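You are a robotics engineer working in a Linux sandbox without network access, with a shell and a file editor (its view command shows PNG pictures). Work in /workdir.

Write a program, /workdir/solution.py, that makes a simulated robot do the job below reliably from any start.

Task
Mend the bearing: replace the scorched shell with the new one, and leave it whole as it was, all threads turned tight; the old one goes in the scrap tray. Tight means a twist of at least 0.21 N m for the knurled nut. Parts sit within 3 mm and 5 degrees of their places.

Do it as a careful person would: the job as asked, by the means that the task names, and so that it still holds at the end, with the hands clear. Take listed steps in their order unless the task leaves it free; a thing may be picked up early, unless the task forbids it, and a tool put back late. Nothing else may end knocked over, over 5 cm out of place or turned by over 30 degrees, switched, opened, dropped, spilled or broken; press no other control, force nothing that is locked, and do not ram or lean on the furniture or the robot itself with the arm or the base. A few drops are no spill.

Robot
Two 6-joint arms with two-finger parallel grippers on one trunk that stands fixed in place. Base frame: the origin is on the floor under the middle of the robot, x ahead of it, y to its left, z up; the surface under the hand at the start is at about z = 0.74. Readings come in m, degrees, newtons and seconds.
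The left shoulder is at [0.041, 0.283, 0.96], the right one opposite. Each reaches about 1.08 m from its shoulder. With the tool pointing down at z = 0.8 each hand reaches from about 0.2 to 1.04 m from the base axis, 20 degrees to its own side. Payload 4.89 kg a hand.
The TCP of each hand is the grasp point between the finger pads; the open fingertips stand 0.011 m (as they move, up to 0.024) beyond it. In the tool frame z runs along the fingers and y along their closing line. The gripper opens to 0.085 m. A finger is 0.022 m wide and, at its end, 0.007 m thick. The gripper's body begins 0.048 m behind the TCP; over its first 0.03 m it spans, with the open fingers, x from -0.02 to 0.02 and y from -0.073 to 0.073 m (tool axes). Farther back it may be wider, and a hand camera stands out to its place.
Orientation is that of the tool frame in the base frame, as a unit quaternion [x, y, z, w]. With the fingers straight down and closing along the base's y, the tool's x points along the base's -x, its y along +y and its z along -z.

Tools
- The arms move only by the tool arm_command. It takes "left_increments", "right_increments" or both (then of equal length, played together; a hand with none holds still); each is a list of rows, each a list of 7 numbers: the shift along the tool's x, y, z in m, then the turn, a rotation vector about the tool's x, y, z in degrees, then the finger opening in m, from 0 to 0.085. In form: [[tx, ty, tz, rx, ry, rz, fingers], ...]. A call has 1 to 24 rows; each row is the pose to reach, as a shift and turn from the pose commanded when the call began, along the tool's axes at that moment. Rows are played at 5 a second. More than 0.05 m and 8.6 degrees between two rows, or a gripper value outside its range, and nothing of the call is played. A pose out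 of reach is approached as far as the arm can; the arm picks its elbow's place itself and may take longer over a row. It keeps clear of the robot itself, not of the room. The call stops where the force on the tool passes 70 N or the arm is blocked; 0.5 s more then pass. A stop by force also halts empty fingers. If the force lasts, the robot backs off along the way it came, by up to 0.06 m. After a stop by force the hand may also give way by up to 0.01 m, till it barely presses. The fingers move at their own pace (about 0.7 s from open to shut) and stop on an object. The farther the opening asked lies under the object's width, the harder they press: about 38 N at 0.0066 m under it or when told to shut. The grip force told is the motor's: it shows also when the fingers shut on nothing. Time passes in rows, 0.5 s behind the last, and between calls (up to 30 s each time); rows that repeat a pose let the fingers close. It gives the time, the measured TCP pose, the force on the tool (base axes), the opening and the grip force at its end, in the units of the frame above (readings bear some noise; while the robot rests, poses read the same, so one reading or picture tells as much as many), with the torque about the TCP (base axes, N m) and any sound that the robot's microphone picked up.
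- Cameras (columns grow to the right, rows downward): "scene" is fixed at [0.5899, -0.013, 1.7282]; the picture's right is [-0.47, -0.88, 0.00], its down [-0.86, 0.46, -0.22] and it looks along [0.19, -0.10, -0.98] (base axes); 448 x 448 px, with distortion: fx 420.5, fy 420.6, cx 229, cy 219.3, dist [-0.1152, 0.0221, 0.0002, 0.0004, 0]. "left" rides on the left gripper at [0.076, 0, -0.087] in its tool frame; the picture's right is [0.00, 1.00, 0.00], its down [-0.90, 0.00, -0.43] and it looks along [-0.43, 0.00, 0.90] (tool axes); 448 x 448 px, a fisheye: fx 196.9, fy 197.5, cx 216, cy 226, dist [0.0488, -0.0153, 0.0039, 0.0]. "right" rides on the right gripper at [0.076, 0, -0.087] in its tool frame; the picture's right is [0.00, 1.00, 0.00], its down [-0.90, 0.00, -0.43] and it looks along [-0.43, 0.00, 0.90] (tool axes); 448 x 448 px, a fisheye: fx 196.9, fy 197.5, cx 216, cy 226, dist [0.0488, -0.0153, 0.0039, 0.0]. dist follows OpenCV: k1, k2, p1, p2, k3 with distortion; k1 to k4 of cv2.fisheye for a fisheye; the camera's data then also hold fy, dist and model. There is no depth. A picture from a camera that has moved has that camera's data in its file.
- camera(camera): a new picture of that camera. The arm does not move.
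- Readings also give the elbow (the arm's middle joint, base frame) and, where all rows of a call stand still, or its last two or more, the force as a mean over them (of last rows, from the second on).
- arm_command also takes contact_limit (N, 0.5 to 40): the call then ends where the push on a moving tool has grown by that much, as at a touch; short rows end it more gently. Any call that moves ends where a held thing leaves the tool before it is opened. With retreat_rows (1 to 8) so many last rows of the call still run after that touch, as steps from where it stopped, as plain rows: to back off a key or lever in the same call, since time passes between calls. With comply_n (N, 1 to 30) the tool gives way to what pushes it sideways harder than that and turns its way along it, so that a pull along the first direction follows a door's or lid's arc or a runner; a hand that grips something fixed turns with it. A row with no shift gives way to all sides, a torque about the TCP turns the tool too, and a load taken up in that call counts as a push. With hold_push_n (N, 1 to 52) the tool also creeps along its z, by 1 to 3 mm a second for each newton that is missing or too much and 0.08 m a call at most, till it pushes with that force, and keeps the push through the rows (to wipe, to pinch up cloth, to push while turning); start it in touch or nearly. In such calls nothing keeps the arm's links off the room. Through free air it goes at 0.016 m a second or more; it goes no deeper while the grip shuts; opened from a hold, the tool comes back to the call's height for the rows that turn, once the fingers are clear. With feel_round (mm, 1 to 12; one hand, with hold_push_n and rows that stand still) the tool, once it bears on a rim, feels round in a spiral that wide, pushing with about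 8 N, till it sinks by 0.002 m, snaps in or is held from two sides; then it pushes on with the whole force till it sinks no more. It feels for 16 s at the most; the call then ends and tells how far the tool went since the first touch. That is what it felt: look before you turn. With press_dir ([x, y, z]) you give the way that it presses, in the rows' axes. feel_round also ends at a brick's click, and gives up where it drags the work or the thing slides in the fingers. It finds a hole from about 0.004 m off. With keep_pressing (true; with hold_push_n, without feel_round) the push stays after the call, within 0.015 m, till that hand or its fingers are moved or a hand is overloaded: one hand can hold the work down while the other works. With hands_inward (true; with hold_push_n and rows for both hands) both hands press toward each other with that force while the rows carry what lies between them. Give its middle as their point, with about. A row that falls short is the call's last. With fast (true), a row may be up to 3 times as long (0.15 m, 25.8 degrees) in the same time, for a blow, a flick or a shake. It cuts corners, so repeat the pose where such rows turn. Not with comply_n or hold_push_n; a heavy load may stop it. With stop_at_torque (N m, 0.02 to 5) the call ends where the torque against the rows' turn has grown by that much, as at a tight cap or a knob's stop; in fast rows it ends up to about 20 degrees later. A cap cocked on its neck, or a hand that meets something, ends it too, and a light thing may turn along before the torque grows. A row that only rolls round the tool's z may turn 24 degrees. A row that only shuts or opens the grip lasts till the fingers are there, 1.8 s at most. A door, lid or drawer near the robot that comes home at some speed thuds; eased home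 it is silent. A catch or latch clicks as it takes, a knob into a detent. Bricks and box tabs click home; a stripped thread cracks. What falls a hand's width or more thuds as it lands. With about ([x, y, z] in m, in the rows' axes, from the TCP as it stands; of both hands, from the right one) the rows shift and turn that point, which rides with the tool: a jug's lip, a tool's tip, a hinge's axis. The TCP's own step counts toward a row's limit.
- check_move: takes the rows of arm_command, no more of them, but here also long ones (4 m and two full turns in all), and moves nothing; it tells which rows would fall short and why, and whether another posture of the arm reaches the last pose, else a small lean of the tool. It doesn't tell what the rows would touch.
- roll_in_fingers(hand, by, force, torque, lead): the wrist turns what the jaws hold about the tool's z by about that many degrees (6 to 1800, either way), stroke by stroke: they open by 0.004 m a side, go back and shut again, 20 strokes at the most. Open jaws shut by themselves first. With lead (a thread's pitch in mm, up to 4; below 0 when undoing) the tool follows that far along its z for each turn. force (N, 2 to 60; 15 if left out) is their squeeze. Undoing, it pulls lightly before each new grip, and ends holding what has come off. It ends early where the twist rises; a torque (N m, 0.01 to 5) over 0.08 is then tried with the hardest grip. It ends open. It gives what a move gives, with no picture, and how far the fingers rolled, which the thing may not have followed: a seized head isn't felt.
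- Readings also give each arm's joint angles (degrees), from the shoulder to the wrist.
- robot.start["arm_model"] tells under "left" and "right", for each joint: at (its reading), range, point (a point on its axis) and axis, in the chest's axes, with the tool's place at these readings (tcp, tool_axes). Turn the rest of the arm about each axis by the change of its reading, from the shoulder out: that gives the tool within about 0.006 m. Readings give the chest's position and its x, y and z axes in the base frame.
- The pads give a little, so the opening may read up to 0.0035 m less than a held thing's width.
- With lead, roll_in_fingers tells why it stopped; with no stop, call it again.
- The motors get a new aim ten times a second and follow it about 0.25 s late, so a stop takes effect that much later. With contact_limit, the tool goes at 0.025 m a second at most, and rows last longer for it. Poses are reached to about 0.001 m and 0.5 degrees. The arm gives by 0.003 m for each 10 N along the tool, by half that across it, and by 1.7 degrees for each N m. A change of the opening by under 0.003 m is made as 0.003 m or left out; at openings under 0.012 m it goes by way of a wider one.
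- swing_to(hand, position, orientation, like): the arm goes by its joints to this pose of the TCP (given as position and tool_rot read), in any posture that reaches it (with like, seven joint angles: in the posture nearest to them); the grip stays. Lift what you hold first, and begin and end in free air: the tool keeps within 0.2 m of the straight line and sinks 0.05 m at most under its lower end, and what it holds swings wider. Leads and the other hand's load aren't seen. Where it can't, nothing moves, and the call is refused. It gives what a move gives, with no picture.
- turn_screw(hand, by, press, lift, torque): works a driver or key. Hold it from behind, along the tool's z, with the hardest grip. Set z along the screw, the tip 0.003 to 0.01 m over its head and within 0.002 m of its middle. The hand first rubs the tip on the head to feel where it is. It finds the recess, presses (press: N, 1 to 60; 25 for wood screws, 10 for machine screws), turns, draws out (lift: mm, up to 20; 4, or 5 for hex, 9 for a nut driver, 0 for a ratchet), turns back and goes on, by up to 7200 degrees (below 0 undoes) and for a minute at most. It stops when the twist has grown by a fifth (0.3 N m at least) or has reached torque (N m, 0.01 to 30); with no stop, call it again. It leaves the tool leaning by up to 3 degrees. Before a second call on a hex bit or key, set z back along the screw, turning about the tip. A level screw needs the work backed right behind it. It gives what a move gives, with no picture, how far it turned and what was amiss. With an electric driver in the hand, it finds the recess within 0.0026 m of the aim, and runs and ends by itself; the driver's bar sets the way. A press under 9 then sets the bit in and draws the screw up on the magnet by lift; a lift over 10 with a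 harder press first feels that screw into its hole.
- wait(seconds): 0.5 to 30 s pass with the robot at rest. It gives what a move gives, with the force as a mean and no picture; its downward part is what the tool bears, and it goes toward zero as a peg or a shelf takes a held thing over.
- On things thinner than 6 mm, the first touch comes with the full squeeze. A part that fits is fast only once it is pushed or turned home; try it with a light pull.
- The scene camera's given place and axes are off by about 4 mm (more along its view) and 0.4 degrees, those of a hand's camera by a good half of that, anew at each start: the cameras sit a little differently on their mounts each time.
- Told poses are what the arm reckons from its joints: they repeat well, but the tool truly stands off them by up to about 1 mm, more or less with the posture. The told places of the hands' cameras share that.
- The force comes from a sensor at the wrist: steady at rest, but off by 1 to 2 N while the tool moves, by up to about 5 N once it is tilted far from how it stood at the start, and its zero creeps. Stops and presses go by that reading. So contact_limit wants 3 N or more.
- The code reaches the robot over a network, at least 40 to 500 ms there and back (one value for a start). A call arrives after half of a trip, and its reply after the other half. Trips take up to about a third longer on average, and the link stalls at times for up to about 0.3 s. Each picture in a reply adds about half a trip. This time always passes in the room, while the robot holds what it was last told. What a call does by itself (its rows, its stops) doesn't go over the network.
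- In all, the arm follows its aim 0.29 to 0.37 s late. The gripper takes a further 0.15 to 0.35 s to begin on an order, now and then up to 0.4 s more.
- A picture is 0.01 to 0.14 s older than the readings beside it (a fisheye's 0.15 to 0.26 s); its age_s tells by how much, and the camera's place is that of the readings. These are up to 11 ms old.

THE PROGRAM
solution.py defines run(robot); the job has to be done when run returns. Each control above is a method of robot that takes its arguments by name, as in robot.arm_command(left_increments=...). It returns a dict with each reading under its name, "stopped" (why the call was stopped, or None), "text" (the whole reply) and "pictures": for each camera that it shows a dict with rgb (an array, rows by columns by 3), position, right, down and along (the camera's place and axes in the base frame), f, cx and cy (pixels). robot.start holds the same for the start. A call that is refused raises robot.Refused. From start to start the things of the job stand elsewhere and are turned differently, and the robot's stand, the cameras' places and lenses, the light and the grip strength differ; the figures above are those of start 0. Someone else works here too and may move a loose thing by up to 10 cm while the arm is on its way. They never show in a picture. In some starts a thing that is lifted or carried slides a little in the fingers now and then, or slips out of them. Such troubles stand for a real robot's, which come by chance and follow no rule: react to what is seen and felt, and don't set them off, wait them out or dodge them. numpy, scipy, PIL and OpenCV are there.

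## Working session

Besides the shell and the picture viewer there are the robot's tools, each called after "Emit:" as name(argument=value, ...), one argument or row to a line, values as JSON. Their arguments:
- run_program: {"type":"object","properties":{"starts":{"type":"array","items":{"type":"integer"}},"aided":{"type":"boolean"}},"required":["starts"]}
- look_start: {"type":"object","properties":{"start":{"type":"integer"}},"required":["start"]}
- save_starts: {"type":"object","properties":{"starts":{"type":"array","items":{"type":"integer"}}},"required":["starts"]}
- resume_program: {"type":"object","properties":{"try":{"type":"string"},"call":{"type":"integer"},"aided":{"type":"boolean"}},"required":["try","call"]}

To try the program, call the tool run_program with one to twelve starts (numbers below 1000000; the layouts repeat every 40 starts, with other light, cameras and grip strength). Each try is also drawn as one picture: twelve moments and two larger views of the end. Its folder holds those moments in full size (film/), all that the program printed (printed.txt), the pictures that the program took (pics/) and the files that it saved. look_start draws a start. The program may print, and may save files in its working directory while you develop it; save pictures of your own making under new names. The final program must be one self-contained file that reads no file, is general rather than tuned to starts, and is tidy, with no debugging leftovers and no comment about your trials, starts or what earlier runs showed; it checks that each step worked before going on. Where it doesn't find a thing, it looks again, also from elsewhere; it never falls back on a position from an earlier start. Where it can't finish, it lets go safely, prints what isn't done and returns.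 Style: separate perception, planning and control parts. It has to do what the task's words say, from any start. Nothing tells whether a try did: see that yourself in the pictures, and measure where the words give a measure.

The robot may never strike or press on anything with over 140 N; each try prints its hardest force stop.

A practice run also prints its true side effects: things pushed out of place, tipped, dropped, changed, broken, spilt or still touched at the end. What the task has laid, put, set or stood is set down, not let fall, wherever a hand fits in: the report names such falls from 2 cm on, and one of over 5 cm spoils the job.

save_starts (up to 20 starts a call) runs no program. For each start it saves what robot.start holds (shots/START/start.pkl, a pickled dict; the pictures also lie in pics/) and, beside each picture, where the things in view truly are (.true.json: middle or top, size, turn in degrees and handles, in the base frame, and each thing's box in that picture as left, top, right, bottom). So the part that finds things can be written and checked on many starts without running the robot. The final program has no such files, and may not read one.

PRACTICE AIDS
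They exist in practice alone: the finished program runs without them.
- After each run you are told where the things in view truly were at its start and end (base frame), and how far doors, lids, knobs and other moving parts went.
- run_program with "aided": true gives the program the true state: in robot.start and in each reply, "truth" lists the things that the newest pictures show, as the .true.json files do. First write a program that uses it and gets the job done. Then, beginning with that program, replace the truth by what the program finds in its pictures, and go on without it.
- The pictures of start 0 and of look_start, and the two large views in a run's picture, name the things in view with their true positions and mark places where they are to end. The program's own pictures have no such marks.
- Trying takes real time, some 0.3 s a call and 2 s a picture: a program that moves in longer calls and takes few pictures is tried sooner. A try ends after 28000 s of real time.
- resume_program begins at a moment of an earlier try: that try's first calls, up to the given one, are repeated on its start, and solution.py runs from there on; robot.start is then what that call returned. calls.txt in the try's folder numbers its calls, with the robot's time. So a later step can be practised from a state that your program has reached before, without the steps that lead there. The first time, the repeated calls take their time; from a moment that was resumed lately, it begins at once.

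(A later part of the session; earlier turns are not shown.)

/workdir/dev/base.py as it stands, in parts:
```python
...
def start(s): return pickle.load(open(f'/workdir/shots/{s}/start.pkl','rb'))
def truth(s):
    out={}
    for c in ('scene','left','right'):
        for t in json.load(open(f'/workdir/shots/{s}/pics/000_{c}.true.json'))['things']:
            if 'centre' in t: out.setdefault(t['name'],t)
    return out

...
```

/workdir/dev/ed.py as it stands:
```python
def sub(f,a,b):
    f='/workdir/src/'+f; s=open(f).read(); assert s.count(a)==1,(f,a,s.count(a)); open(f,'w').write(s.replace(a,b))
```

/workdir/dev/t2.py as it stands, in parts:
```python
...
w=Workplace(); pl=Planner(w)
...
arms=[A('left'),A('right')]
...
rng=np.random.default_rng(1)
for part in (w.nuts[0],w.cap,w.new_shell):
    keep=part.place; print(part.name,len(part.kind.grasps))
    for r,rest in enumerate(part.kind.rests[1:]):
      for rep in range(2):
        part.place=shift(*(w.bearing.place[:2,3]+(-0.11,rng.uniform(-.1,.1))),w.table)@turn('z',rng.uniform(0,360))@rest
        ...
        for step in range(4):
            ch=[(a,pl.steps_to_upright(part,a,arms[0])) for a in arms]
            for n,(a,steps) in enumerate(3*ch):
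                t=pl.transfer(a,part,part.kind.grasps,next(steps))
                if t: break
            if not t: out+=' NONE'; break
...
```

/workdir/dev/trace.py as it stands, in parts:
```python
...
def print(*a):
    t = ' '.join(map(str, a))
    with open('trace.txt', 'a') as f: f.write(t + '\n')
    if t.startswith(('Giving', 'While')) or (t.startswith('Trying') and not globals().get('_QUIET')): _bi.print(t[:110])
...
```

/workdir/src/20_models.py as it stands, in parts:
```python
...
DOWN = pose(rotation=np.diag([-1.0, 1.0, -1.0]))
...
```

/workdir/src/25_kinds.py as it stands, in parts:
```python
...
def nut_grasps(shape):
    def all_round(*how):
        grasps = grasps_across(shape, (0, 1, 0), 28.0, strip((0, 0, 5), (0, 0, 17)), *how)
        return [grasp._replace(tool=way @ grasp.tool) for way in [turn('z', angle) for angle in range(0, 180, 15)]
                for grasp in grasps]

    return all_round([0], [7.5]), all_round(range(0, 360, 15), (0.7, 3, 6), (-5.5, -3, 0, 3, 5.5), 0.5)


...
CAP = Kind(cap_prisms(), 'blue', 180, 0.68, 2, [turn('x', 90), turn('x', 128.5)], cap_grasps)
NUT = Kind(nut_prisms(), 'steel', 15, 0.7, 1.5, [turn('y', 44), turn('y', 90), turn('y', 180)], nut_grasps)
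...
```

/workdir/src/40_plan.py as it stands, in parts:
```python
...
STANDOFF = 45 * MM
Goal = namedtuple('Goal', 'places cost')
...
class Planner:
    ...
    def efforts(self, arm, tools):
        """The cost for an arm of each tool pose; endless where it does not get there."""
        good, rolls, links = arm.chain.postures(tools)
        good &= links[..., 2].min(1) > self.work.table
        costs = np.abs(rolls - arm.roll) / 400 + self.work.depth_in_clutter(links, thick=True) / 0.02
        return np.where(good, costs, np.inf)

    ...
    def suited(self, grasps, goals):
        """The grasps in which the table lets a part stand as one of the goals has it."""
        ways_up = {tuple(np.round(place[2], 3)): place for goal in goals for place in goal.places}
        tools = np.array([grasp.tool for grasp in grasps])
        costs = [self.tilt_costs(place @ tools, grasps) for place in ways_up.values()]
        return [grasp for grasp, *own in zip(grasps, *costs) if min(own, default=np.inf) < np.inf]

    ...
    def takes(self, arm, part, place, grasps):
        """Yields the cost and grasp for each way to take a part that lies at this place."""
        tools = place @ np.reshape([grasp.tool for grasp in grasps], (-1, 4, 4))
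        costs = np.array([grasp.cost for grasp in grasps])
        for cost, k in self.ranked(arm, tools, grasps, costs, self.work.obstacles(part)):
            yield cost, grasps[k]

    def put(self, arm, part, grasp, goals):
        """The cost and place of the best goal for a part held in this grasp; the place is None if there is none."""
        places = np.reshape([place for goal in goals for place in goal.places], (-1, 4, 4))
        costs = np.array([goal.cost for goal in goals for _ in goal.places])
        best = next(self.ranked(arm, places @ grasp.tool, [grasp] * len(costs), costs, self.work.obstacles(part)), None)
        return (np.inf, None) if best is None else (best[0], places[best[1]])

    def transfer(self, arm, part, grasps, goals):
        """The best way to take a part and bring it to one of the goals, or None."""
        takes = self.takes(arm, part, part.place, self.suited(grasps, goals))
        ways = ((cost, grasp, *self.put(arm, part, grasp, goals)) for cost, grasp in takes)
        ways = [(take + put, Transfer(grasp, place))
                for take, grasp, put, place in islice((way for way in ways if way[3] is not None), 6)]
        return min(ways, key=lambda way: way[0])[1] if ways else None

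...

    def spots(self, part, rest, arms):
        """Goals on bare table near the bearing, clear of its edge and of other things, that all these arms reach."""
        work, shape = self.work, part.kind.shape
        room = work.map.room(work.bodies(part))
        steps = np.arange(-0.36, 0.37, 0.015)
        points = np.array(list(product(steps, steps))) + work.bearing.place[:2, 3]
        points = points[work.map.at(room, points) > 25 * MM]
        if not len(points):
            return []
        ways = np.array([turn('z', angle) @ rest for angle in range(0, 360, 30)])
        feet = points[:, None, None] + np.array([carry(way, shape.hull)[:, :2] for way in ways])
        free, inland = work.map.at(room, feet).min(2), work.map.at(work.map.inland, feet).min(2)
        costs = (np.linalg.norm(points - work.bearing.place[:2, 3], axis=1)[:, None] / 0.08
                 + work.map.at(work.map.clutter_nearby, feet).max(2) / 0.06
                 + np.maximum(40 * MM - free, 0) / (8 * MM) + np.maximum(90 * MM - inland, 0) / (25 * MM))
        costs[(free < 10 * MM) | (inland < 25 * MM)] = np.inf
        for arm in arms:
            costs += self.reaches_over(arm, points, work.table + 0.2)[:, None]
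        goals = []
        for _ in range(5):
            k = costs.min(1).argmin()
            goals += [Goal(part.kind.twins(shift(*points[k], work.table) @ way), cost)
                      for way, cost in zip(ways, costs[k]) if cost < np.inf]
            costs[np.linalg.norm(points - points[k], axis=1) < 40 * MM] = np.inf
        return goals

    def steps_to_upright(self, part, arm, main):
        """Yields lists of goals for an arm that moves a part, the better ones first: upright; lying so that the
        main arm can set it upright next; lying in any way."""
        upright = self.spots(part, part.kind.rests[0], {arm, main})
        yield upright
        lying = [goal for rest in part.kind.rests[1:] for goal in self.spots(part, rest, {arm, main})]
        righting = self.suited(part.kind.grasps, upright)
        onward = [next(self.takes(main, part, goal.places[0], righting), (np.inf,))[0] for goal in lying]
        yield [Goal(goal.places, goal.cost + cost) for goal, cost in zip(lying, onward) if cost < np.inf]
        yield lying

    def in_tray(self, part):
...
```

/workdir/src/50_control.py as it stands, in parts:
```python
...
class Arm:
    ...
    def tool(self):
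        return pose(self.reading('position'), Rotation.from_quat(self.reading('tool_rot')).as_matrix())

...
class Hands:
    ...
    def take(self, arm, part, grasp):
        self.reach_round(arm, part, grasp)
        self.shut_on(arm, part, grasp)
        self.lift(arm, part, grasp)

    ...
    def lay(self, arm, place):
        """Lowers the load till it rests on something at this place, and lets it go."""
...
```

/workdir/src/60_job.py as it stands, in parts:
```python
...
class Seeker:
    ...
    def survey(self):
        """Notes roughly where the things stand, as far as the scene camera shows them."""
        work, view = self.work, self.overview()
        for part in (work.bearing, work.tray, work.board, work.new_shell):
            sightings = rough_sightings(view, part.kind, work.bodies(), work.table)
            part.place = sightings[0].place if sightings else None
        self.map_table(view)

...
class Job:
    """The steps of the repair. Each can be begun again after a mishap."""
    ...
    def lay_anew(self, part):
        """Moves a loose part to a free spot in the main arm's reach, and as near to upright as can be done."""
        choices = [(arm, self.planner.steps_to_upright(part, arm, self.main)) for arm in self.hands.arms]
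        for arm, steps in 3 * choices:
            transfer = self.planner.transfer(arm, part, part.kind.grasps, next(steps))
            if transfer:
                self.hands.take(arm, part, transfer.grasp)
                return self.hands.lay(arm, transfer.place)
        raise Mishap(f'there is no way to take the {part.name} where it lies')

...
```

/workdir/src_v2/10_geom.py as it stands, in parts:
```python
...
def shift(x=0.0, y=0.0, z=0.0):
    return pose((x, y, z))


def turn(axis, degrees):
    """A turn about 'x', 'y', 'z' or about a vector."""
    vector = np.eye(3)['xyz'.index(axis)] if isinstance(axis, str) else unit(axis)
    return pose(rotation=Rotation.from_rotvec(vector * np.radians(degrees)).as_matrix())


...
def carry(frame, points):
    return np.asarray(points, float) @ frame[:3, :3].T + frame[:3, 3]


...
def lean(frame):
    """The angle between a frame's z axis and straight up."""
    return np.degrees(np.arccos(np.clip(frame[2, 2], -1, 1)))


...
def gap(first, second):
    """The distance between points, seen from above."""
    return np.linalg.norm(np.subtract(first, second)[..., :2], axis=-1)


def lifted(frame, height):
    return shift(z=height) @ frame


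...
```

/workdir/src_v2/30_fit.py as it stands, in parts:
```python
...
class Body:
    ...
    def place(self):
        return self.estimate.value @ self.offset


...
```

```bash
cd /workdir; cat dev/m1.py dev/base.py dev/ed.py dev/mk.sh dev/trace.py dev/drop.py
```

```text
exec(open('dev/base.py').read())
KINDS={'bearing':HOUSING,'scrap tray':TRAY,'parts board':BOARD,'scorched shell':OLD_SHELL,'new shell':NEW_SHELL,'cap':CAP,'first nut':NUT,'second nut':NUT}
def logview(e,of_load=False):
    bl=[]
    if e['cam']!='scene':
        tool,w,load=e['arms'][e['cam']]; bl=[Body(Gripper(w),tool)]
        if load and not of_load: bl.append(Body(KINDS[load[0]].shape,tool@inverse(load[1])))
    m=Estimate(e['mount'][0]); m.spread=e['mount'][1]
    v=View(e['pic'],e['tint'],m,bl); v.rgb=np.asarray(e['pic']['rgb']); return v
def logbodies(e,without=None):
    K=dict(KINDS)
    if e['places']['cap'] is None and e['places']['first nut'] is None and e['places']['second nut'] is None: K['bearing']=BEARING
    return [Body(K[n].shape,p) for n,p in e['places'].items() if p is not None and n!=without]
def mapim(m,bodies):
    im=np.zeros(m.evidence.shape+(3,),np.uint8)
    im[m.evidence>0]=(0,90,0); im[m.inland>0]+=np.uint8((60,0,0)); im[...,2]=np.clip(m.clutter/0.28*255,0,255)
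    im=cv2.resize(im,None,fx=2,fy=2,interpolation=0)
    px=lambda p:(int((p[1]+0.9)/0.0025),int(p[0]/0.0025))
    for b in bodies:
        for p in carry(b.place,b.shape.hull): cv2.circle(im,px(p),1,(255,255,255))
    return im[100:,100:620][::-1,::-1].copy()
if __name__=='__main__' and len(sys.argv)>1 and sys.argv[0].endswith('m1.py'):
    ims=[]
    for run in sys.argv[1:]:
        L=pickle.load(open(f'runs/{run}/log.pkl','rb')); m=TableMap()
        for k,e in enumerate(L):
            b=logbodies(e if k else L[1]); m.add(logview(e),b,e['table'])
            if k in (0,6,len(L)-1): ims.append(mapim(m,b))
    grid(ims,3)
import pickle, sys, json, os, glob, time
for f in sorted(glob.glob('/workdir/src/*.py')): exec(compile(open(f).read(),f,'exec'))
def toolpose(st,h): return pose(st[h+'_position'],Rotation.from_quat(st[h+'_tool_rot']).as_matrix())
def overlay(v,bodies,sc=4,box=(100,100,340,340),text=''):
    x0,y0,x1,y1=box
    im=cv2.resize(v.rgb[y0:y1,x0:x1,::-1].copy(),None,fx=sc,fy=sc,interpolation=cv2.INTER_CUBIC)
    for b in bodies:
        i=v.visible_edges(b,bodies); q=v.project(carry(b.place,b.shape.edges[i,:3]))
        for u,w in q: cv2.circle(im,(int((u-x0+.5)*sc*8-4),int((w-y0+.5)*sc*8-4)),int(2+1.5*sc),(0,255,0),-1,cv2.LINE_AA,3)
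    cv2.putText(im,text,(4,14),0,0.45,(0,255,255),1)
    return im
def grid(ims,cols,name='view/a.png'):
    ims=list(ims)
    while len(ims)%cols: ims.append(np.zeros_like(ims[0]))
    cv2.imwrite(name,np.vstack([np.hstack(ims[i:i+cols]) for i in range(0,len(ims),cols)]))
def fmt(T): m=motion_of(T); return 'p[%.2f %.2f %.2f] r[%.2f %.2f %.2f]'%(*(m[:3]*1000),*np.degrees(m[3:]))
def start(s): return pickle.load(open(f'/workdir/shots/{s}/start.pkl','rb'))
def truth(s):
    out={}
    for c in ('scene','left','right'):
        for t in json.load(open(f'/workdir/shots/{s}/pics/000_{c}.true.json'))['things']:
            if 'centre' in t: out.setdefault(t['name'],t)
    return out

def mkview(pic,tint=None,mount=None,st=None,h=None):
    bl=[Body(Gripper(st[h+'_width']),toolpose(st,h))] if h in('left','right') else []
    v=View(pic,table_tint(pic['rgb']) if tint is None else tint,mount or Estimate(np.eye(4)),bl); v.rgb=np.asarray(pic['rgb']); return v
def sub(f,a,b):
    f='/workdir/src/'+f; s=open(f).read(); assert s.count(a)==1,(f,a,s.count(a)); open(f,'w').write(s.replace(a,b))
#!/bin/bash
cd /workdir
if [ "$1" = clean ]; then cat src/*.py > solution.py; else cat src/*.py dev/trace.py $1 > solution.py; fi
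python3 -c "import time;t=time.time();import solution;print('import %.1fs'%(time.time()-t))"; python3 -m pyflakes solution.py 2>/dev/null | head; wc -l solution.py


# ---- development trace ----
import pickle as _pk, time as _tm
_LOG = []; _TRUTH = {}
import builtins as _bi
def print(*a):
    t = ' '.join(map(str, a))
    with open('trace.txt', 'a') as f: f.write(t + '\n')
    if t.startswith(('Giving', 'While')) or (t.startswith('Trying') and not globals().get('_QUIET')): _bi.print(t[:110])
def _f(T):
    if T is None: return 'None'
    return '[%.1f %.1f %.1f] h%.1f l%.1f' % (*(T[:3,3]*1000), heading(T), lean(T))
def _wrapm(cls, name, show):
    old = getattr(cls, name)
    def new(self, *a, **k):
        t0 = _tm.process_time()
        r = old(self, *a, **k)
        print(show(self, r, *a, **k), '(%.1fs)' % (_tm.process_time()-t0))
        return r
    setattr(cls, name, new)
class _Rob:
    def __init__(s, r): s.r, s.start, s.Refused, s.n = r, r.start, r.Refused, 0
    def arm_command(s, **k):
        r = s.r.arm_command(**k); s.n += 1
        h = 'left' if 'left_increments' in k else 'right'; rows = k[h+'_increments']
        T = pose(r[h+'_position'], Rotation.from_quat(r[h+'_tool_rot']).as_matrix())
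        print('    #%d %.1f %s n%d %s j6 %.0f F%s Mz%.2f w%.1f g%.0f %s %s %s' % (s.n, r['time'], h[0], len(rows), _f(T@DOWN), r[h+'_joint angles'][6], r[h+'_wrist_force'], r[h+'_moment'][2], r[h+'_width']*1000, r[h+'_grip_force'],
              {a[:7]:b for a,b in k.items() if 'incr' not in a} or '', (r['stopped'] or '')[:100].replace('the force on the tool changed by as much as was asked','CONTACT'), [(a,str(r[a])[:80]) for a in r if 'reach' in a or 'sound' in a or 'hear' in a] or ''))
        return r
    def wait(s, **k): s.n += 1; return s.r.wait(**k)
    def camera(s, **k):
        r = s.r.camera(**k); s.n += 1
        if 'truth' in r:
            _TRUTH['now'] = r['truth']
        return r
_oldview = Camera.view
def _view(self, blockers=()):
    pic = self.robot.camera(camera=self.name)['pictures'][self.name]
    v = View(pic, self.tint, self.mount, blockers); w = _JOB[0].work
    _LOG.append(dict(n=self.robot.n, cam=self.name, pic=pic, tint=self.tint, mount=(self.mount.prior, self.mount.spread), table=w.table, truth=_TRUTH.get('now'),
                     places={p.name: p.place for p in w.parts}, arms={a.hand: (a.tool, a.width, a.load and (a.load.part.name, a.load.grasp.tool)) for a in _JOB[0].hands.arms}))
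    print('  view %d (#%d) %s' % (len(_LOG)-1, self.robot.n, self.name))
    return v
Camera.view = _view
def _true(name):
    name = {'cap':'bearing cap','bearing':'bearing cap','first nut':'knurled nut','second nut':'knurled nut'}.get(name, name)
    return ['%s y%.0f t%d' % (t['centre'], t['yaw'], t['tilt']) for t in _TRUTH.get('now', []) if t['name']==name and 'centre' in t] or ''
def _sg(s, r, part, views, point, earlier):
    _LOG[-1].update(part=part.name, point=point, nth=len(views), found=[tuple(x) for x in r])
    if not r: return '  sighting %s none %s' % (part.name, _true(part.name))
    x = r[0]
    return '  sighting %s %.2f%s mid %s h%.0f l%.0f %s next %s' % (part.name, x.score, 'F' if x.freedom is FULL_FREEDOM else 'S' if x.freedom is SEAT_FREEDOM else 'L', np.round(carry(x.place, part.kind.shape.middle)*1000,1).tolist(), heading(x.place), lean(x.place), _true(part.name), ['%.2f' % y.score for y in r[1:2]])
_wrapm(Seeker, 'sightings', _sg)
_wrapm(Seeker, 'survey', lambda s, r: '  survey ' + '; '.join('%s %s' % (p.name, _f(p.place)) for p in s.work.parts if p.place is not None))
_wrapm(Seeker, 'measure_bearing', lambda s, r, arm: '  bearing %s %s mount %s' % (arm.hand, _f(s.work.bearing.place), np.round(motion_of(arm.camera.mount.value)*[1e3,1e3,1e3,57.3,57.3,57.3],2)))
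_wrapm(Seeker, 'measure_load', lambda s, r, arm: '  housing moved %s load %s %s' % (np.round(motion_of(inverse(s.work.bearing.place)@r)*[1e3,1e3,1e3,57.3,57.3,57.3],2), np.round(carry(arm.load_place, arm.load.part.kind.shape.middle)*1000,1), _true(arm.load.part.name)))
_wrapm(Planner, 'transfer', lambda s, r, arm, part, g, goals: '  transfer %s %s %s' % (arm.hand, part.name, r and 'cost %.1f w%.0f take %s put %s' % (r.grasp.cost, r.grasp.width*1000, _f(part.place@r.grasp.tool@DOWN), _f(r.place))))
_wrapm(Threads, 'tighten', lambda s, r: '  tighten %.2f' % r)
_wrapm(Threads, 'run_down', lambda s, r: '  run down %.2f turns' % r)
_oldheld = fit_held
def fit_held(kind, tool, place, view, known):
    r = _oldheld(kind, tool, place, view, known)
    print('  held %.2f change in tool axes' % r.score, np.round(motion_of(inverse(tool) @ r.place @ inverse(place) @ tool)*[1e3,1e3,1e3,57.3,57.3,57.3],1))
    return r
_oldfit = fit_edges
def fit_edges(views, *a, **k):
    r = _oldfit(views, *a, **k)
    if len(views) > 1: print('  joint fit %.2f' % r)
    return r
_JOB = []
_oldinit = Job.__init__
def _init(self, robot): _oldinit(self, robot); _JOB.append(self)
Job.__init__ = _init
_oldrun = run
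def run(robot):
    try: _oldrun(_Rob(robot))
    finally: _pk.dump(_LOG, open('log.pkl', 'wb'))

# ---- development harness: lets parts fall ----
import random as _rd
_QUIET = True
_COUNT = {}; _RNG = _rd.Random()
Job.TRIES = 9
def _want(arm, p):
    return arm.load and _COUNT.get((arm.load.part.name, len(_DONE)), 0) < 1 and _RNG.random() < p
def _drop(arm):
    load, op = arm.load, arm.opening
    _COUNT[(load.part.name, len(_DONE))] = 1
    print('DROP', load.part.name, _f(arm.load_place))
    arm.load = None; arm.grip(op + 0.016); arm.grip(op); arm.load = load; arm.settle()
_DONE = []
_oldpersist = Job.persist
def _persist(self, *a):
    r = _oldpersist(self, *a); _DONE.append(1); return r
Job.persist = _persist
def _lift(self, arm, part, grasp):
    arm.load, part.place = Load(part, grasp), None
    if _want(arm, 0.5):
        arm.move(shift(_RNG.gauss(0, .0007), _RNG.gauss(0, .0007)) @ lifted(arm.aim, _RNG.uniform(0.03, 0.05)), stride=10 * MM); _drop(arm)
    arm.move(lifted(arm.aim, STANDOFF + 5 * MM), stride=10 * MM)
Hands.lift = _lift
def _follow(self, arm, target, opening):
    *route, end = self.planner.route(arm.aim, target, arm.solid)
    for waypoint in route + [end]:
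        if gap(waypoint[:3, 3], arm.aim[:3, 3]) > 0.03 and _want(arm, 0.6):
            arm.move(pose(_RNG.uniform(0.1, 0.9) * (waypoint[:3, 3] - arm.aim[:3, 3])) @ arm.aim); _drop(arm)
        arm.move(waypoint, opening if waypoint is end else None)
Hands._follow = _follow
```

```bash
cd /workdir; cat > dev/t3.py <<'EOF'
exec(open('dev/t2.py').read().split("rng=")[0])
part=w.cap
for ang in range(0,360,45):
    part.place=shift(*(w.bearing.place[:2,3]+(-0.11,0)),w.table)@turn('z',ang)@CAP.rests[2]
    tools=part.place@np.array([g.tool for g in CAP.grasps])
    tilts=np.degrees(np.arccos(-tools[:,2,2]))
    low=np.array([(g.gripper.corners@t[2,:3]).min()+t[2,3]-w.table for g,t in zip(CAP.grasps,tools)])
    eff=pl.efforts(arms[0],lifted(tools,STANDOFF))
    print(ang,[(round(g.width*1000),round(a),round(l*1000,1),round(e,1)) for g,a,l,e in zip(CAP.grasps,tilts,low,eff) if a<60 and l>-0.004])
print(carry(CAP.rests[2],CAP.shape.hull)[:,2].round(4)[carry(CAP.rests[2],CAP.shape.hull)[:,2]<0.003], CAP.shape.hull[carry(CAP.rests[2],CAP.shape.hull)[:,2]<0.002].round(4))
EOF
python3 -u dev/t3.py 012_start9
```

```text
0 [(8, 38, np.float64(11.2), np.float64(0.3)), (8, 38, np.float64(11.2), np.float64(0.1))]
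45 [(8, 38, np.float64(11.2), np.float64(inf)), (8, 38, np.float64(11.2), np.float64(inf))]
90 [(8, 38, np.float64(11.2), np.float64(inf)), (8, 38, np.float64(11.2), np.float64(inf))]
135 [(8, 38, np.float64(11.2), np.float64(0.1)), (8, 38, np.float64(11.2), np.float64(0.4))]
180 [(8, 38, np.float64(11.2), np.float64(0.0)), (8, 38, np.float64(11.2), np.float64(0.4))]
225 [(8, 38, np.float64(11.2), np.float64(0.2)), (8, 38, np.float64(11.2), np.float64(0.3))]
270 [(8, 38, np.float64(11.2), np.float64(0.3)), (8, 38, np.float64(11.2), np.float64(0.2))]
315 [(8, 38, np.float64(11.2), np.float64(inf)), (8, 38, np.float64(11.2), np.float64(0.0))]
[0.0007 0.0001 0.0001 0.0007 0.0027 0.0017 0.0009 0.0003 0.     0.
 0.0003 0.0009 0.0017 0.0027] [[ 0.0288 -0.0174  0.029 ]
 [ 0.0278 -0.0174  0.03  ]
 [-0.0278 -0.0174  0.03  ]
 [-0.0288 -0.0174  0.029 ]
 [-0.0045 -0.0034  0.045 ]
 [-0.0034 -0.0045  0.045 ]
 [-0.0022 -0.0052  0.045 ]
 [-0.0007 -0.0056  0.045 ]
 [ 0.0007 -0.0056  0.045 ]
 [ 0.0022 -0.0052  0.045 ]
 [ 0.0034 -0.0045  0.045 ]
 [ 0.0045 -0.0034  0.045 ]]
```

```bash
cd /workdir; cat > dev/t3.py <<'EOF'
exec(open('dev/t2.py').read().split("rng=")[0])
part=w.cap
for ang in range(0,360,30):
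    part.place=shift(*(w.bearing.place[:2,3]+(-0.11,0)),w.table)@turn('z',ang)@CAP.rests[2]
    out=[]
    for a in arms:
        t=list(pl.takes(a,part,part.place,CAP.grasps))
        goals=pl.spots(part,CAP.rests[1],{a,arms[0]})
        out.append((len(t),len(goals),len(pl.suited(CAP.grasps,goals)),[round(pl.put(a,part,g,goals)[0],1) for c,g in t]))
    print(ang,out)
EOF
python3 -u dev/t3.py 012_start9
```

```text
0 [(2, 26, 90, [np.float64(3.0), np.float64(3.0)]), (1, 28, 90, [np.float64(3.0)])]
30 [(0, 26, 90, []), (2, 28, 90, [np.float64(3.0), np.float64(3.0)])]
60 [(0, 26, 90, []), (0, 28, 90, [])]
90 [(0, 26, 90, []), (0, 28, 90, [])]
120 [(0, 26, 90, []), (0, 28, 90, [])]
150 [(2, 26, 90, [np.float64(3.0), np.float64(3.0)]), (0, 28, 90, [])]
180 [(2, 26, 90, [np.float64(3.0), np.float64(3.0)]), (2, 28, 90, [np.float64(3.0), np.float64(3.0)])]
210 [(2, 26, 90, [np.float64(3.0), np.float64(3.0)]), (1, 28, 90, [np.float64(3.0)])]
240 [(2, 26, 90, [np.float64(3.0), np.float64(3.0)]), (2, 28, 90, [np.float64(3.0), np.float64(3.0)])]
270 [(2, 26, 90, [np.float64(3.0), np.float64(3.0)]), (2, 28, 90, [np.float64(3.0), np.float64(3.0)])]
300 [(2, 26, 90, [np.float64(3.0), np.float64(3.0)]), (2, 28, 90, [np.float64(3.0), np.float64(3.0)])]
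330 [(1, 26, 90, [np.float64(3.0)]), (2, 28, 90, [np.float64(3.0), np.float64(3.0)])]
```

```bash
cd /workdir; cat > /tmp/e2.py <<'EOF'
exec(open('/workdir/dev/ed.py').read())
sub('40_plan.py','''        takes = self.takes(arm, part, part.place, self.suited(grasps, goals))
''','''        takes = islice(self.takes(arm, part, part.place, self.suited(grasps, goals)), 120)
''')
sub('40_plan.py','''        main arm can set it upright next; lying in any way."""
        upright = self.spots(part, part.kind.rests[0], {arm, main})
        yield upright
        lying = [goal for rest in part.kind.rests[1:] for goal in self.spots(part, rest, {arm, main})]
        righting = self.suited(part.kind.grasps, upright)
        onward = [next(self.takes(main, part, goal.places[0], righting), (np.inf,))[0] for goal in lying]
        yield [Goal(goal.places, goal.cost + cost) for goal, cost in zip(lying, onward) if cost < np.inf]
        yield lying
''','''        main arm can set it upright next; lying in each of the other ways, from the least tilted one on."""
        upright = self.spots(part, part.kind.rests[0], {arm, main})
        yield upright
        lying = [self.spots(part, rest, {arm, main}) for rest in part.kind.rests[1:]]
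        righting = self.suited(part.kind.grasps, upright)
        onward = [Goal(goal.places, goal.cost + next(self.takes(main, part, goal.places[0], righting), [np.inf])[0])
                  for goals in lying for goal in goals]
        yield [goal for goal in onward if goal.cost < np.inf]
        yield from lying
''')
sub('60_job.py','''        choices = [(arm, self.planner.steps_to_upright(part, arm, self.main)) for arm in self.hands.arms]
        for arm, steps in 3 * choices:
            transfer = self.planner.transfer(arm, part, part.kind.grasps, next(steps))
            if transfer:
                self.hands.take(arm, part, transfer.grasp)
                return self.hands.lay(arm, transfer.place)
''','''        arms = self.hands.arms
        for choices in zip(*(self.planner.steps_to_upright(part, arm, self.main) for arm in arms)):
            for arm, goals in zip(arms, choices):
                transfer = self.planner.transfer(arm, part, part.kind.grasps, goals)
                if transfer:
                    self.hands.take(arm, part, transfer.grasp)
                    return self.hands.lay(arm, transfer.place)
''')
s=open('/workdir/dev/t2.py').read()
s=s.replace('''            ch=[(a,pl.steps_to_upright(part,a,arms[0])) for a in arms]
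            for n,(a,steps) in enumerate(3*ch):
                t=pl.transfer(a,part,part.kind.grasps,next(steps))
''','''            for n,(a,goals) in enumerate(x for ch in zip(*(pl.steps_to_upright(part,a,arms[0]) for a in arms)) for x in zip(arms,ch)):
                t=pl.transfer(a,part,part.kind.grasps,goals)
''')
open('/workdir/dev/t2.py','w').write(s)
EOF
python3 /tmp/e2.py; timeout 500 python3 -u dev/t2.py 012_start9
```

```text
first nut 7824
  rest l44: | l tier0 c1.6 w28 tilt 1->45 l0 3.4s
  rest l44: | l tier0 c2.2 w28 tilt 11->45 l0 3.1s
  rest l90: | l tier0 c1.6 w28 tilt 45->45 l0 1.6s
  rest l90: | l tier0 c1.6 w28 tilt 45->45 l0 2.9s
  rest l180: | l tier4 c1.6 w28 tilt 0->0 l180 | l tier4 c1.6 w28 tilt 0->0 l180 | l tier4 c1.6 w28 tilt 0->0 l180 | l tier4 c1.6 w28 tilt 0->0 l180 254.7s
```

```bash
cd /workdir; cat > dev/t3.py <<'EOF'
exec(open('dev/t2.py').read().split("rng=")[0])
part=w.nuts[0]
part.place=shift(*(w.bearing.place[:2,3]+(-0.11,0)),w.table)@NUT.rests[3]
G=NUT.grasps[12*2:][:650]
tools=part.place@np.array([g.tool for g in G])
tilts=np.degrees(np.arccos(-tools[:,2,2]))
low=np.array([(g.gripper.corners@t[2,:3]).min()+t[2,3]-w.table for g,t in zip(G,tools)])
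for a in (0,15,30,45,60):
    m=np.abs(tilts-a)<1; print(a,m.sum(),np.round(np.sort(low[m])[::-1][:12]*1000,1), [round(G[k].cost,1) for k in np.nonzero(m)[0][np.argsort(-low[m])[:12]]])
t=time.time(); goals=pl.spots(part,NUT.rests[2],{arms[0]}); print(len(goals),time.time()-t)
t=time.time(); S=pl.suited(NUT.grasps,goals); print(len(S),time.time()-t)
t=time.time(); T=list(islice(pl.takes(arms[0],part,part.place,S),120)); print(len(T),time.time()-t)
print([(round(c,1),round(lean(part.place@g.tool@DOWN))) for c,g in T[:20]])
EOF
python3 -u dev/t3.py 012_start9
```

```text
0 20 [3.1 3.1 3.1 3.1 3.1 3.1 3.1 3.1 3.1 3.1 0.1 0.1] [np.float64(1.9), np.float64(1.9), np.float64(1.8), np.float64(1.8), np.float64(1.6), np.float64(1.6), np.float64(1.8), np.float64(1.8), np.float64(1.9), np.float64(1.9), np.float64(1.6), np.float64(1.6)]
15 40 [1.8 1.8 1.8 1.8 1.1 1.1 1.1 1.1 0.4 0.4 0.4 0.4] [np.float64(1.9), np.float64(1.9), np.float64(1.9), np.float64(1.9), np.float64(1.8), np.float64(1.8), np.float64(1.8), np.float64(1.8), np.float64(1.6), np.float64(1.6), np.float64(1.6), np.float64(1.6)]
30 40 [ 0.8  0.8  0.8  0.8 -0.5 -0.5 -0.5 -0.5 -1.8 -1.8 -1.8 -1.8] [np.float64(1.9), np.float64(1.9), np.float64(1.9), np.float64(1.9), np.float64(1.8), np.float64(1.8), np.float64(1.8), np.float64(1.8), np.float64(1.6), np.float64(1.6), np.float64(1.6), np.float64(1.6)]
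45 40 [ 0.1  0.1  0.1  0.1 -1.7 -1.7 -1.7 -1.7 -2.1 -2.1 -2.1 -2.1] [np.float64(1.8), np.float64(1.8), np.float64(1.8), np.float64(1.8), np.float64(1.6), np.float64(1.6), np.float64(1.6), np.float64(1.6), np.float64(1.6), np.float64(1.6), np.float64(1.6), np.float64(1.6)]
60 60 [ 0.9  0.9 -0.2 -0.2 -1.2 -1.2 -1.7 -1.7 -2.4 -2.4 -3.8 -3.8] [np.float64(2.2), np.float64(2.2), np.float64(1.7), np.float64(1.6), np.float64(2.1), np.float64(2.1), np.float64(1.6), np.float64(1.6), np.float64(1.5), np.float64(1.6), np.float64(1.9), np.float64(1.9)]
60 0.3843550682067871
4416 0.19483089447021484
0 0.006432533264160156
[]
```

```bash
cd /workdir; cat > /tmp/e3.py <<'EOF'
exec(open('/workdir/dev/ed.py').read())
sub('25_kinds.py','(0.7, 3, 6), (-5.5','(0.9, 3, 6), (-5.5')
sub('40_plan.py','def spots(self, part, rest, arms):','def spots(self, part, rest, arms, count=5):')
sub('40_plan.py','        for _ in range(5):\n            k = costs','        for _ in range(count):\n            k = costs')
sub('40_plan.py','self.spots(part, rest, {arm, main}) for rest in part.kind.rests[1:]]','self.spots(part, rest, {arm, main}, 3) for rest in part.kind.rests[1:]]')
EOF
python3 /tmp/e3.py; timeout 500 python3 -u dev/t2.py 012_start9
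```

```text
first nut 8304
  rest l44: | l tier0 c1.6 w28 tilt 1->45 l0 4.0s
  rest l44: | l tier0 c1.9 w28 tilt 11->45 l0 3.9s
  rest l90: | l tier0 c1.6 w28 tilt 45->45 l0 2.5s
  rest l90: | l tier0 c1.6 w28 tilt 45->45 l0 3.3s
  rest l180: | l tier1 c2.2 w28 tilt 45->45 l90 | l tier0 c1.6 w28 tilt 45->45 l0 49.6s
  rest l180: | l tier1 c2.2 w28 tilt 45->45 l90 | l tier0 c1.6 w28 tilt 45->45 l0 53.7s
cap 130
  rest l90: | l tier0 c2.6 w13 tilt 45->45 l0 2.1s
  rest l90: | l tier1 c2.0 w8 tilt 0->0 l90 | l tier0 c2.6 w13 tilt 45->45 l0 10.0s
  rest l128: NONE 7.2s
  rest l128: NONE 7.1s
new shell 760
  rest l90: | l tier0 c0.6 w45 tilt 45->45 l0 2.3s
  rest l90: | l tier1 c0.6 w45 tilt 0->0 l90 | l tier0 c0.6 w45 tilt 45->45 l0 12.6s
  rest l90: | l tier0 c1.9 w50 tilt 45->45 l0 1.4s
  rest l90: | l tier1 c1.5 w50 tilt 0->0 l90 | l tier0 c1.9 w50 tilt 45->45 l0 11.3s
  rest l180: | r tier1 c1.9 w50 tilt 45->45 l90 | l tier0 c2.1 w50 tilt 45->45 l0 11.8s
  rest l180: | l tier1 c0.6 w45 tilt 45->45 l90 | l tier0 c0.7 w45 tilt 45->45 l0 12.1s
```

```bash
cd /workdir; cat dev/r1.py dev/n3.py dev/p1.py
```

```text
# replay close looks from logs: python3 dev/r1.py run part view [view...]
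exec(open('dev/m1.py').read().split("if __name__")[0])
run,name=sys.argv[1:3]; L=pickle.load(open(f'runs/{run}/log.pkl','rb'))
w=Workplace(); part=[p for p in w.parts if p.name==name][0]
sk=Seeker.__new__(Seeker); sk.work=w; views=[]; S=[]; ims=[]
for k in map(int,sys.argv[3:]):
    e=L[k]; w.table=e['table']; w.bearing.kind=HOUSING
    for p in w.parts: p.place=e['places'][p.name]
    v=logview(e); 
    if views and L[kp]['cam']==e['cam']: v.mount=views[-1].mount
    views.append(v); kp=k
    pt=part.middle if not S else carry(S[0].place,part.kind.shape.middle)
    t0=time.time(); S=sk.sightings(part,views,pt,S)
    tn={'cap':'bearing cap','first nut':'knurled nut','second nut':'knurled nut'}.get(name,name)
    print(k,'%.1fs'%(time.time()-t0),[(t['centre'],t['yaw'],t['tilt']) for t in e['truth'] or [] if t['name']==tn and 'centre' in t])
    for s in S: print('   %.2f'%s.score,np.round(carry(s.place,part.kind.shape.middle)*1000,1),'h%.0f l%.0f'%(heading(s.place),lean(s.place)),s.freedom)
    c=np.clip(v.project(pt[None])[0].astype(int),70,378)
    ims.append(overlay(v,[Body(part.kind.shape,s.place) for s in S[:1]],4,(c[0]-70,c[1]-70,c[0]+70,c[1]+70),str(k)))
grid(ims,min(3,len(ims)))
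exec(open('dev/m1.py').read().split("if __name__")[0])
ims=[]
for run in sorted(glob.glob('runs/01[12]_*')):
    try: L=pickle.load(open(f'{run}/log.pkl','rb'))
    except Exception: continue
    cnt=0
    for k,e in enumerate(L):
        if e['cam']=='scene' or not e['truth']: continue
        for t in e['truth']:
            if t['name']!='knurled nut' or 'centre' not in t or not 30<t['tilt']<150: continue
            c=np.array(t['centre']); v=logview(e)
            if np.linalg.norm(v.eye-c)>0.3 or not v.shows(~v.hidden,c[None])[0] or unit(v.eye-c)[2]<0.8: continue
            cnt+=1
            if cnt>3: continue
            known=[b for b in logbodies(e) if b.shape is not NUT.shape or np.linalg.norm(b.place[:3,3]-c)>0.05 and b.place[2,3]<0.82]
            S=find_poses(NUT,v,known,e['table'],c,0.03)
            s=S[0] if S else None
            print(run[5:],k,t['centre'],t['yaw'],t['tilt'],s and ('%.2f'%s.score,np.round(carry(s.place,NUT.shape.middle)*1000,1),'l%.0f'%lean(s.place),'col %.2f'%colour_agreement(v,NUT,s.place,known),np.round(s.place[:3,2],2)))
            c=np.clip(v.project(c[None])[0].astype(int),25,420); box=(c[0]-22,c[1]-22,c[0]+22,c[1]+22)
            ims.append(overlay(v,[],5,box,'%s %d t%d'%(run[9:],k,t['tilt'])))
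            ims.append(overlay(v,[Body(NUT.shape,s.place)] if s else [],5,box))
grid(ims,8)
exec(open('dev/base.py').read())
class R:
    def __init__(s,st): s.start=st
ims=[]
for s in [int(a) for a in sys.argv[1:]]:
    t0=time.time(); st=start(s); T=truth(s); r=R(st)
    r.camera=lambda camera: {'pictures':st['pictures']}
    job=Job(r); 
    for a in job.hands.arms: a.parked=True
    job.seeker.survey(); w=job.work; pl=job.planner
    studs=[w.seat(n)[:3,3] for n in w.nuts]
    print(s,[(a.hand,round(pl.fitness_cost(a),2)) for a in job.hands.arms])
    m=w.map; im=np.zeros(m.evidence.shape+(3,),np.uint8)
    im[m.evidence>0]=(0,90,0); im[m.inland>0]+=np.uint8((60,0,0)); im[...,2]=np.clip(m.clutter/0.28*255,0,255)
    im=cv2.resize(im,None,fx=2,fy=2,interpolation=0)
    px=lambda p:(int((p[1]+0.9)/0.0025),int(p[0]/0.0025))
    for b in w.bodies():
        for p in carry(b.place,b.shape.hull): cv2.circle(im,px(p),1,(255,255,255))
    for part,c in ((w.nuts[0],(0,255,255)),(w.cap,(255,255,0))):
        t0=time.time(); g=pl.spots(part,part.kind.rests[0],job.hands.arms); 
        for x in g: cv2.circle(im,px(x.place[:3,3]),3,c)
        print('  ',part.name,len(g),np.round(g[0].place[:2,3],3),'%.1f'%(time.time()-t0))
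    ims.append(im[100:,100:620][::-1,::-1].copy())
grid(ims,3)
```

```bash
cd /workdir; sed -e 's/for part in (w.nuts\[0\],w.cap,w.new_shell)/for part in (w.cap,)/; s/rests\[1:\])/rests[2:])/; s/range(2)/range(6)/' dev/t2.py > /tmp/t2c.py; timeout 300 python3 -u /tmp/t2c.py 012_start9 &
cat > dev/p2.py <<'EOF'
# survey regression over all saved starts
exec(open('dev/base.py').read())
class R:
    def __init__(s,st): s.start=st
for s in range(40):
    st=start(s); T=truth(s); r=R(st)
    r.camera=lambda camera: {'pictures':st['pictures']}
    job=Job(r)
    for a in job.hands.arms: a.parked=True
    job.seeker.survey(); w=job.work
    out=[]
    for p,n in ((w.bearing,'bearing cap'),(w.tray,'scrap tray'),(w.board,'parts board'),(w.new_shell,'new shell')):
        if p.place is None: out.append(p.name+' None')
        elif n in T: out.append('%.0f'%(gap(p.middle,T[n]['centre'])*1000))
        else: out.append('?')
    print(s,out,end=' | ')
print(list(T))
EOF
timeout 500 python3 -u dev/p2.py; wait
```

```text
0 ['5', '5', '7', '6'] | 1 ['3', '4', '1', '4'] | 2 ['7', '?', '?', '6'] | 3 ['9', '11', '10', '13'] | cap 130
4 ['3', '3', '1', '2'] | 5 ['8', '?', '8', '9'] | 6 ['12', '14', '18', '13'] | 7 ['10', '11', '8', '11'] | 8 ['5', '6', '4', '5'] | 9 ['10', '12', '13', '9'] | 10 ['1', '1', '?', '2'] | 11 ['6', '7', '5', '4'] | 12 ['3', '6', '4', '3'] | 13 ['2', '1', '5', '1'] | 14 ['7', '7', '7', '8'] | 15 ['11', '12', '1', '3'] | 16 ['3', '3', '5', '4'] | 17 ['11', '11', '13', '10'] | 18 ['6', '8', '?', '8'] | 19 ['9', '11', '9', '9'] | 20 ['7', '9', '9', '5'] | 21 ['7', '7', '6', '6'] | 22 ['2', '3', '1', '2'] | 23 ['8', '10', '12', '9'] | 24 ['6', '5', '5', '2'] | 25 ['4', '7', '7', '7'] | 26 ['7', '3', '12', '4'] | 27 ['18', '18', '19', '18'] | 28 ['1', '3', '6', '0']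 | 29 ['12', '12', '11', '11'] | 30 ['6', '8', '7', '7'] | 31 ['4', '?', '5', '6'] | 32 ['12', '11', '10', '13'] | 33 ['8', '6', '6', '9'] | 34 ['7', '9', '10', '5'] | 35 ['2', '2', '5', '2'] | 36 ['12', '13', '13', '11'] | 37 ['8', '8', '10', '8'] | 38 ['14', '14', '?', '13'] |   rest l128: | l tier1 c2.0 w8 tilt 38->0 l90 | l tier0 c2.6 w13 tilt 45->45 l0 9.8s
39 ['3', '3', '12', '6'] | ['new shell', 'bearing cap', 'knurled nut', 'scorched shell', 'parts board', 'scrap tray']
  rest l128: NONE 7.1s
  rest l128: NONE 6.8s
  rest l128: | l tier1 c2.0 w8 tilt 38->0 l90 | l tier0 c2.6 w13 tilt 45->45 l0 8.8s
  rest l128: | l tier1 c2.0 w8 tilt 38->0 l90 | l tier0 c2.6 w13 tilt 45->45 l0 9.0s
  rest l128: | l tier1 c2.0 w8 tilt 38->0 l90 | l tier0 c2.6 w13 tilt 45->45 l0 9.1s
```

```bash
cd /workdir; (timeout 500 python3 -u dev/n3.py > /tmp/n3.out 2>&1; cp view/a.png view/n3.png) & 
grep -n "sighting\|DROP" runs/012_start11/trace.txt | head -12;  grep -n "sighting\|DROP\|view" runs/012_start10/trace.txt | sed -n 1,60p | cut -c1-220; wait; cat /tmp/n3.out
```

```text
9:  sighting bearing 0.65L mid [808.3, -12.0, 786.5] h90 l0 ['[0.81, -0.01, 0.808] y-90 t0'] next [] (0.6s)
60:DROP first nut [811.4 -51.4 867.4] h111.6 l0.4
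67:  sighting first nut none ['[0.81, 0.032, 0.824] y-90 t0', '[0.935, -0.061, 0.748] y-26 t0'] (2.0s)
73:  sighting first nut none ['[0.81, 0.032, 0.824] y-90 t0', '[0.935, -0.061, 0.748] y-26 t0'] (0.0s)
77:  sighting first nut none ['[0.81, 0.032, 0.824] y-90 t0', '[0.935, -0.061, 0.748] y-26 t0'] (0.1s)
81:  sighting first nut none ['[0.81, 0.032, 0.824] y-90 t0', '[0.935, -0.061, 0.748] y-26 t0'] (3.5s)
86:  sighting first nut 0.46L mid [773.0, 1.7, 753.5] h168 l90 ['[0.81, 0.032, 0.824] y-90 t0', '[0.935, -0.061, 0.748] y-26 t0'] next ['0.46'] (3.7s)
94:  sighting first nut none ['[0.81, 0.032, 0.824] y-90 t0', '[0.935, -0.061, 0.748] y-26 t0'] (0.4s)
101:  sighting first nut none ['[0.81, 0.032, 0.824] y-90 t0', '[0.935, -0.061, 0.748] y-26 t0'] (0.0s)
106:  sighting first nut 0.43F mid [773.1, 0.3, 753.6] h174 l92 ['[0.81, 0.032, 0.824] y-90 t0', '[0.935, -0.061, 0.748] y-26 t0'] next [] (2.6s)
111:  sighting first nut none ['[0.81, 0.032, 0.824] y-90 t0', '[0.935, -0.061, 0.748] y-26 t0'] (0.1s)
115:  sighting first nut none ['[0.81, 0.032, 0.824] y-90 t0', '[0.935, -0.061, 0.748] y-26 t0'] (3.9s)
5:  view 0 (#5) scene
8:  view 1 (#8) left
9:  sighting bearing 0.31L mid [807.0, -11.0, 786.5] h89 l0 ['[0.81, -0.01, 0.808] y-90 t0'] next [] (0.4s)
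11:  view 2 (#11) left
16:  sighting bearing 0.70L mid [810.8, -10.2, 786.5] h90 l0 ['[0.81, -0.01, 0.808] y-90 t0'] next [] (1.5s)
18:  view 3 (#14) left
20:  view 4 (#17) left
22:  view 5 (#20) left
24:  view 6 (#23) left
110:DROP second nut [745.4 42.8 859.6] h146.9 l0.5
116:  view 7 (#111) left
117:  sighting second nut 0.89L mid [749.9, 43.9, 748.5] h-6 l0 ['[0.749, 0.044, 0.748] y43 t0', '[0.706, -0.055, 0.748] y-1 t0'] next ['0.85'] (0.1s)
125:DROP cap [713.3 32.9 846.4] h90.0 l0.3
131:  view 8 (#124) left
132:  sighting cap 0.83L mid [713.1, 32.5, 762.5] h90 l0 ['[0.712, 0.033, 0.762] y-90 t0'] next ['0.42'] (0.2s)
138:DROP scorched shell [810.6 -9.6 829.4] h90.1 l0.5
144:  view 9 (#135) left
145:  sighting scorched shell 0.75S mid [811.3, -10.1, 800.8] h90 l0 ['[0.811, -0.01, 0.8] y-90 t0'] next ['0.48'] (2.2s)
153:  view 10 (#144) left
154:  sighting scrap tray 0.66L mid [780.6, 174.6, 756.0] h90 l0 ['[0.78, 0.175, 0.756] y-90 t0'] next ['0.32'] (0.2s)
161:  view 11 (#152) left
162:  sighting scorched shell 0.78L mid [781.8, 174.6, 758.3] h91 l0 ['[0.781, 0.175, 0.758] y-89 t0'] next ['0.39'] (0.2s)
164:  view 12 (#155) left
165:  sighting scrap tray 0.67L mid [780.9, 174.2, 756.0] h90 l0 ['[0.78, 0.175, 0.756] y-90 t0'] next ['0.26'] (0.2s)
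169:  view 13 (#159) right
170:  sighting new shell 0.92L mid [865.4, -195.1, 754.3] h-1 l0 ['[0.865, -0.194, 0.754] y179 t0'] next ['0.41'] (0.2s)
179:DROP new shell [865.4 -194.9 772.7] h178.8 l0.2
186:  view 14 (#173) right
187:  sighting new shell 0.93L mid [865.4, -196.6, 754.3] h-1 l0 ['[0.865, -0.195, 0.754] y179 t0'] next ['0.44'] (0.3s)
204:  view 15 (#189) left
205:  sighting new shell 0.89L mid [676.9, -129.6, 754.3] h90 l0 ['[0.676, -0.129, 0.755] y90 t0'] next ['0.50'] (0.3s)
215:  view 16 (#199) left
223:  view 17 (#206) left
224:  sighting new shell 0.79S mid [811.1, -10.5, 800.8] h90 l1 ['[0.81, -0.01, 0.8] y90 t0'] next [] (1.9s)
227:  view 18 (#209) left
228:  sighting cap 0.86L mid [712.8, 32.1, 762.5] h90 l0 ['[0.712, 0.033, 0.762] y-90 t0'] next ['0.30'] (0.3s)
237:DROP cap [792.5 -2.8 846.9] h90.2 l0.3
243:  view 19 (#223) left
244:  sighting cap 0.41F mid [735.8, 57.7, 803.8] h-142 l132 ['[0.727, 0.072, 0.758] y-162 t129'] next ['0.41'] (2.2s)
246:  view 20 (#226) left
257:  sighting cap 0.37F mid [729.7, 64.6, 781.2] h18 l21 ['[0.727, 0.072, 0.758] y-162 t129'] next ['0.33'] (2.8s)
260:  view 21 (#230) left
269:  sighting cap 0.43F mid [726.6, 71.3, 760.1] h-161 l126 ['[0.727, 0.072, 0.758] y-162 t129'] next ['0.35'] (2.7s)
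271:  view 22 (#233) left
282:  sighting cap 0.63F mid [728.0, 71.8, 759.0] h-162 l128 ['[0.727, 0.072, 0.758] y-162 t129'] next ['0.33'] (3.2s)
290:  view 23 (#236) left
291:  sighting cap 0.36F mid [734.4, 74.5, 792.3] h-165 l19 ['[0.727, 0.072, 0.758] y-162 t129'] next ['0.33'] (2.4s)
294:  view 24 (#240) left
305:  sighting cap 0.31L mid [728.1, 70.3, 762.5] h18 l0 ['[0.727, 0.072, 0.758] y-162 t129'] next ['0.28'] (2.9s)
307:  view 25 (#243) left
315:  sighting cap 0.35L mid [728.1, 70.5, 762.5] h18 l0 ['[0.727, 0.072, 0.758] y-162 t129'] next ['0.30'] (3.2s)
318:  view 26 (#247) left
327:  sighting cap 0.34L mid [728.4, 70.6, 762.5] h19 l0 ['[0.727, 0.072, 0.758] y-162 t129'] next ['0.32'] (2.9s)
329:  view 27 (#250) left
331:  view 28 (#253) left
332:  sighting cap 0.32F mid [726.7, 66.3, 780.3] h-163 l22 ['[0.727, 0.072, 0.758] y-162 t129'] next ['0.30'] (2.7s)
335:  view 29 (#257) left
344:  sighting cap 0.30F mid [725.8, 71.0, 759.7] h-161 l128 ['[0.727, 0.072, 0.758] y-162 t129'] next ['0.29'] (4.0s)
346:  view 30 (#260) left
354:  sighting cap 0.65F mid [728.0, 71.3, 758.7] h-162 l128 ['[0.727, 0.072, 0.758] y-162 t129'] next ['0.35'] (2.9s)
011_start6 6 [0.799, 0.01, 0.83] 166.0 90 ('0.49', array([799.6,   9.7, 828.5]), 'l156', 'col 0.81', array([-0.34,  0.22, -0.91]))
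011_start6 7 [0.799, 0.01, 0.83] 166.0 90 ('0.57', array([798.6,   6.1, 827.9]), 'l153', 'col 0.69', array([ 0.17, -0.42, -0.89]))
011_start6 11 [0.704, -0.009, 0.754] 90.0 90 ('0.68', array([703.8,  -9.3, 753.7]), 'l90', 'col 0.94', array([-1.  ,  0.01, -0.  ]))
012_start13 6 [0.719, 0.011, 0.752] 83.0 44 ('0.60', array([719. ,  10.2, 755.3]), 'l168', 'col 0.72', array([ 0.2 , -0.02, -0.98]))
012_start13 7 [0.719, 0.011, 0.752] 83.0 44 ('0.61', array([720.4,   9.2, 750.7]), 'l163', 'col 0.94', array([ 0.29, -0.04, -0.96]))
012_start13 8 [0.719, 0.011, 0.752] 83.0 44 ('0.74', array([722. ,  10.7, 752.3]), 'l44', 'col 0.79', array([-0.53, -0.44,  0.72]))
012_start18 8 [0.726, 0.042, 0.752] 66.0 44 ('0.51', array([725.7,  38.9, 756.5]), 'l81', 'col 0.67', array([0.47, 0.87, 0.15]))
012_start18 9 [0.726, 0.042, 0.752] 66.0 44 ('0.68', array([729.4,  41.2, 748.8]), 'l180', 'col 0.80', array([-0.,  0., -1.]))
012_start18 10 [0.726, 0.042, 0.752] 66.0 44 ('0.74', array([725.4,  40.9, 752.4]), 'l44', 'col 0.73', array([0.6 , 0.35, 0.72]))
```

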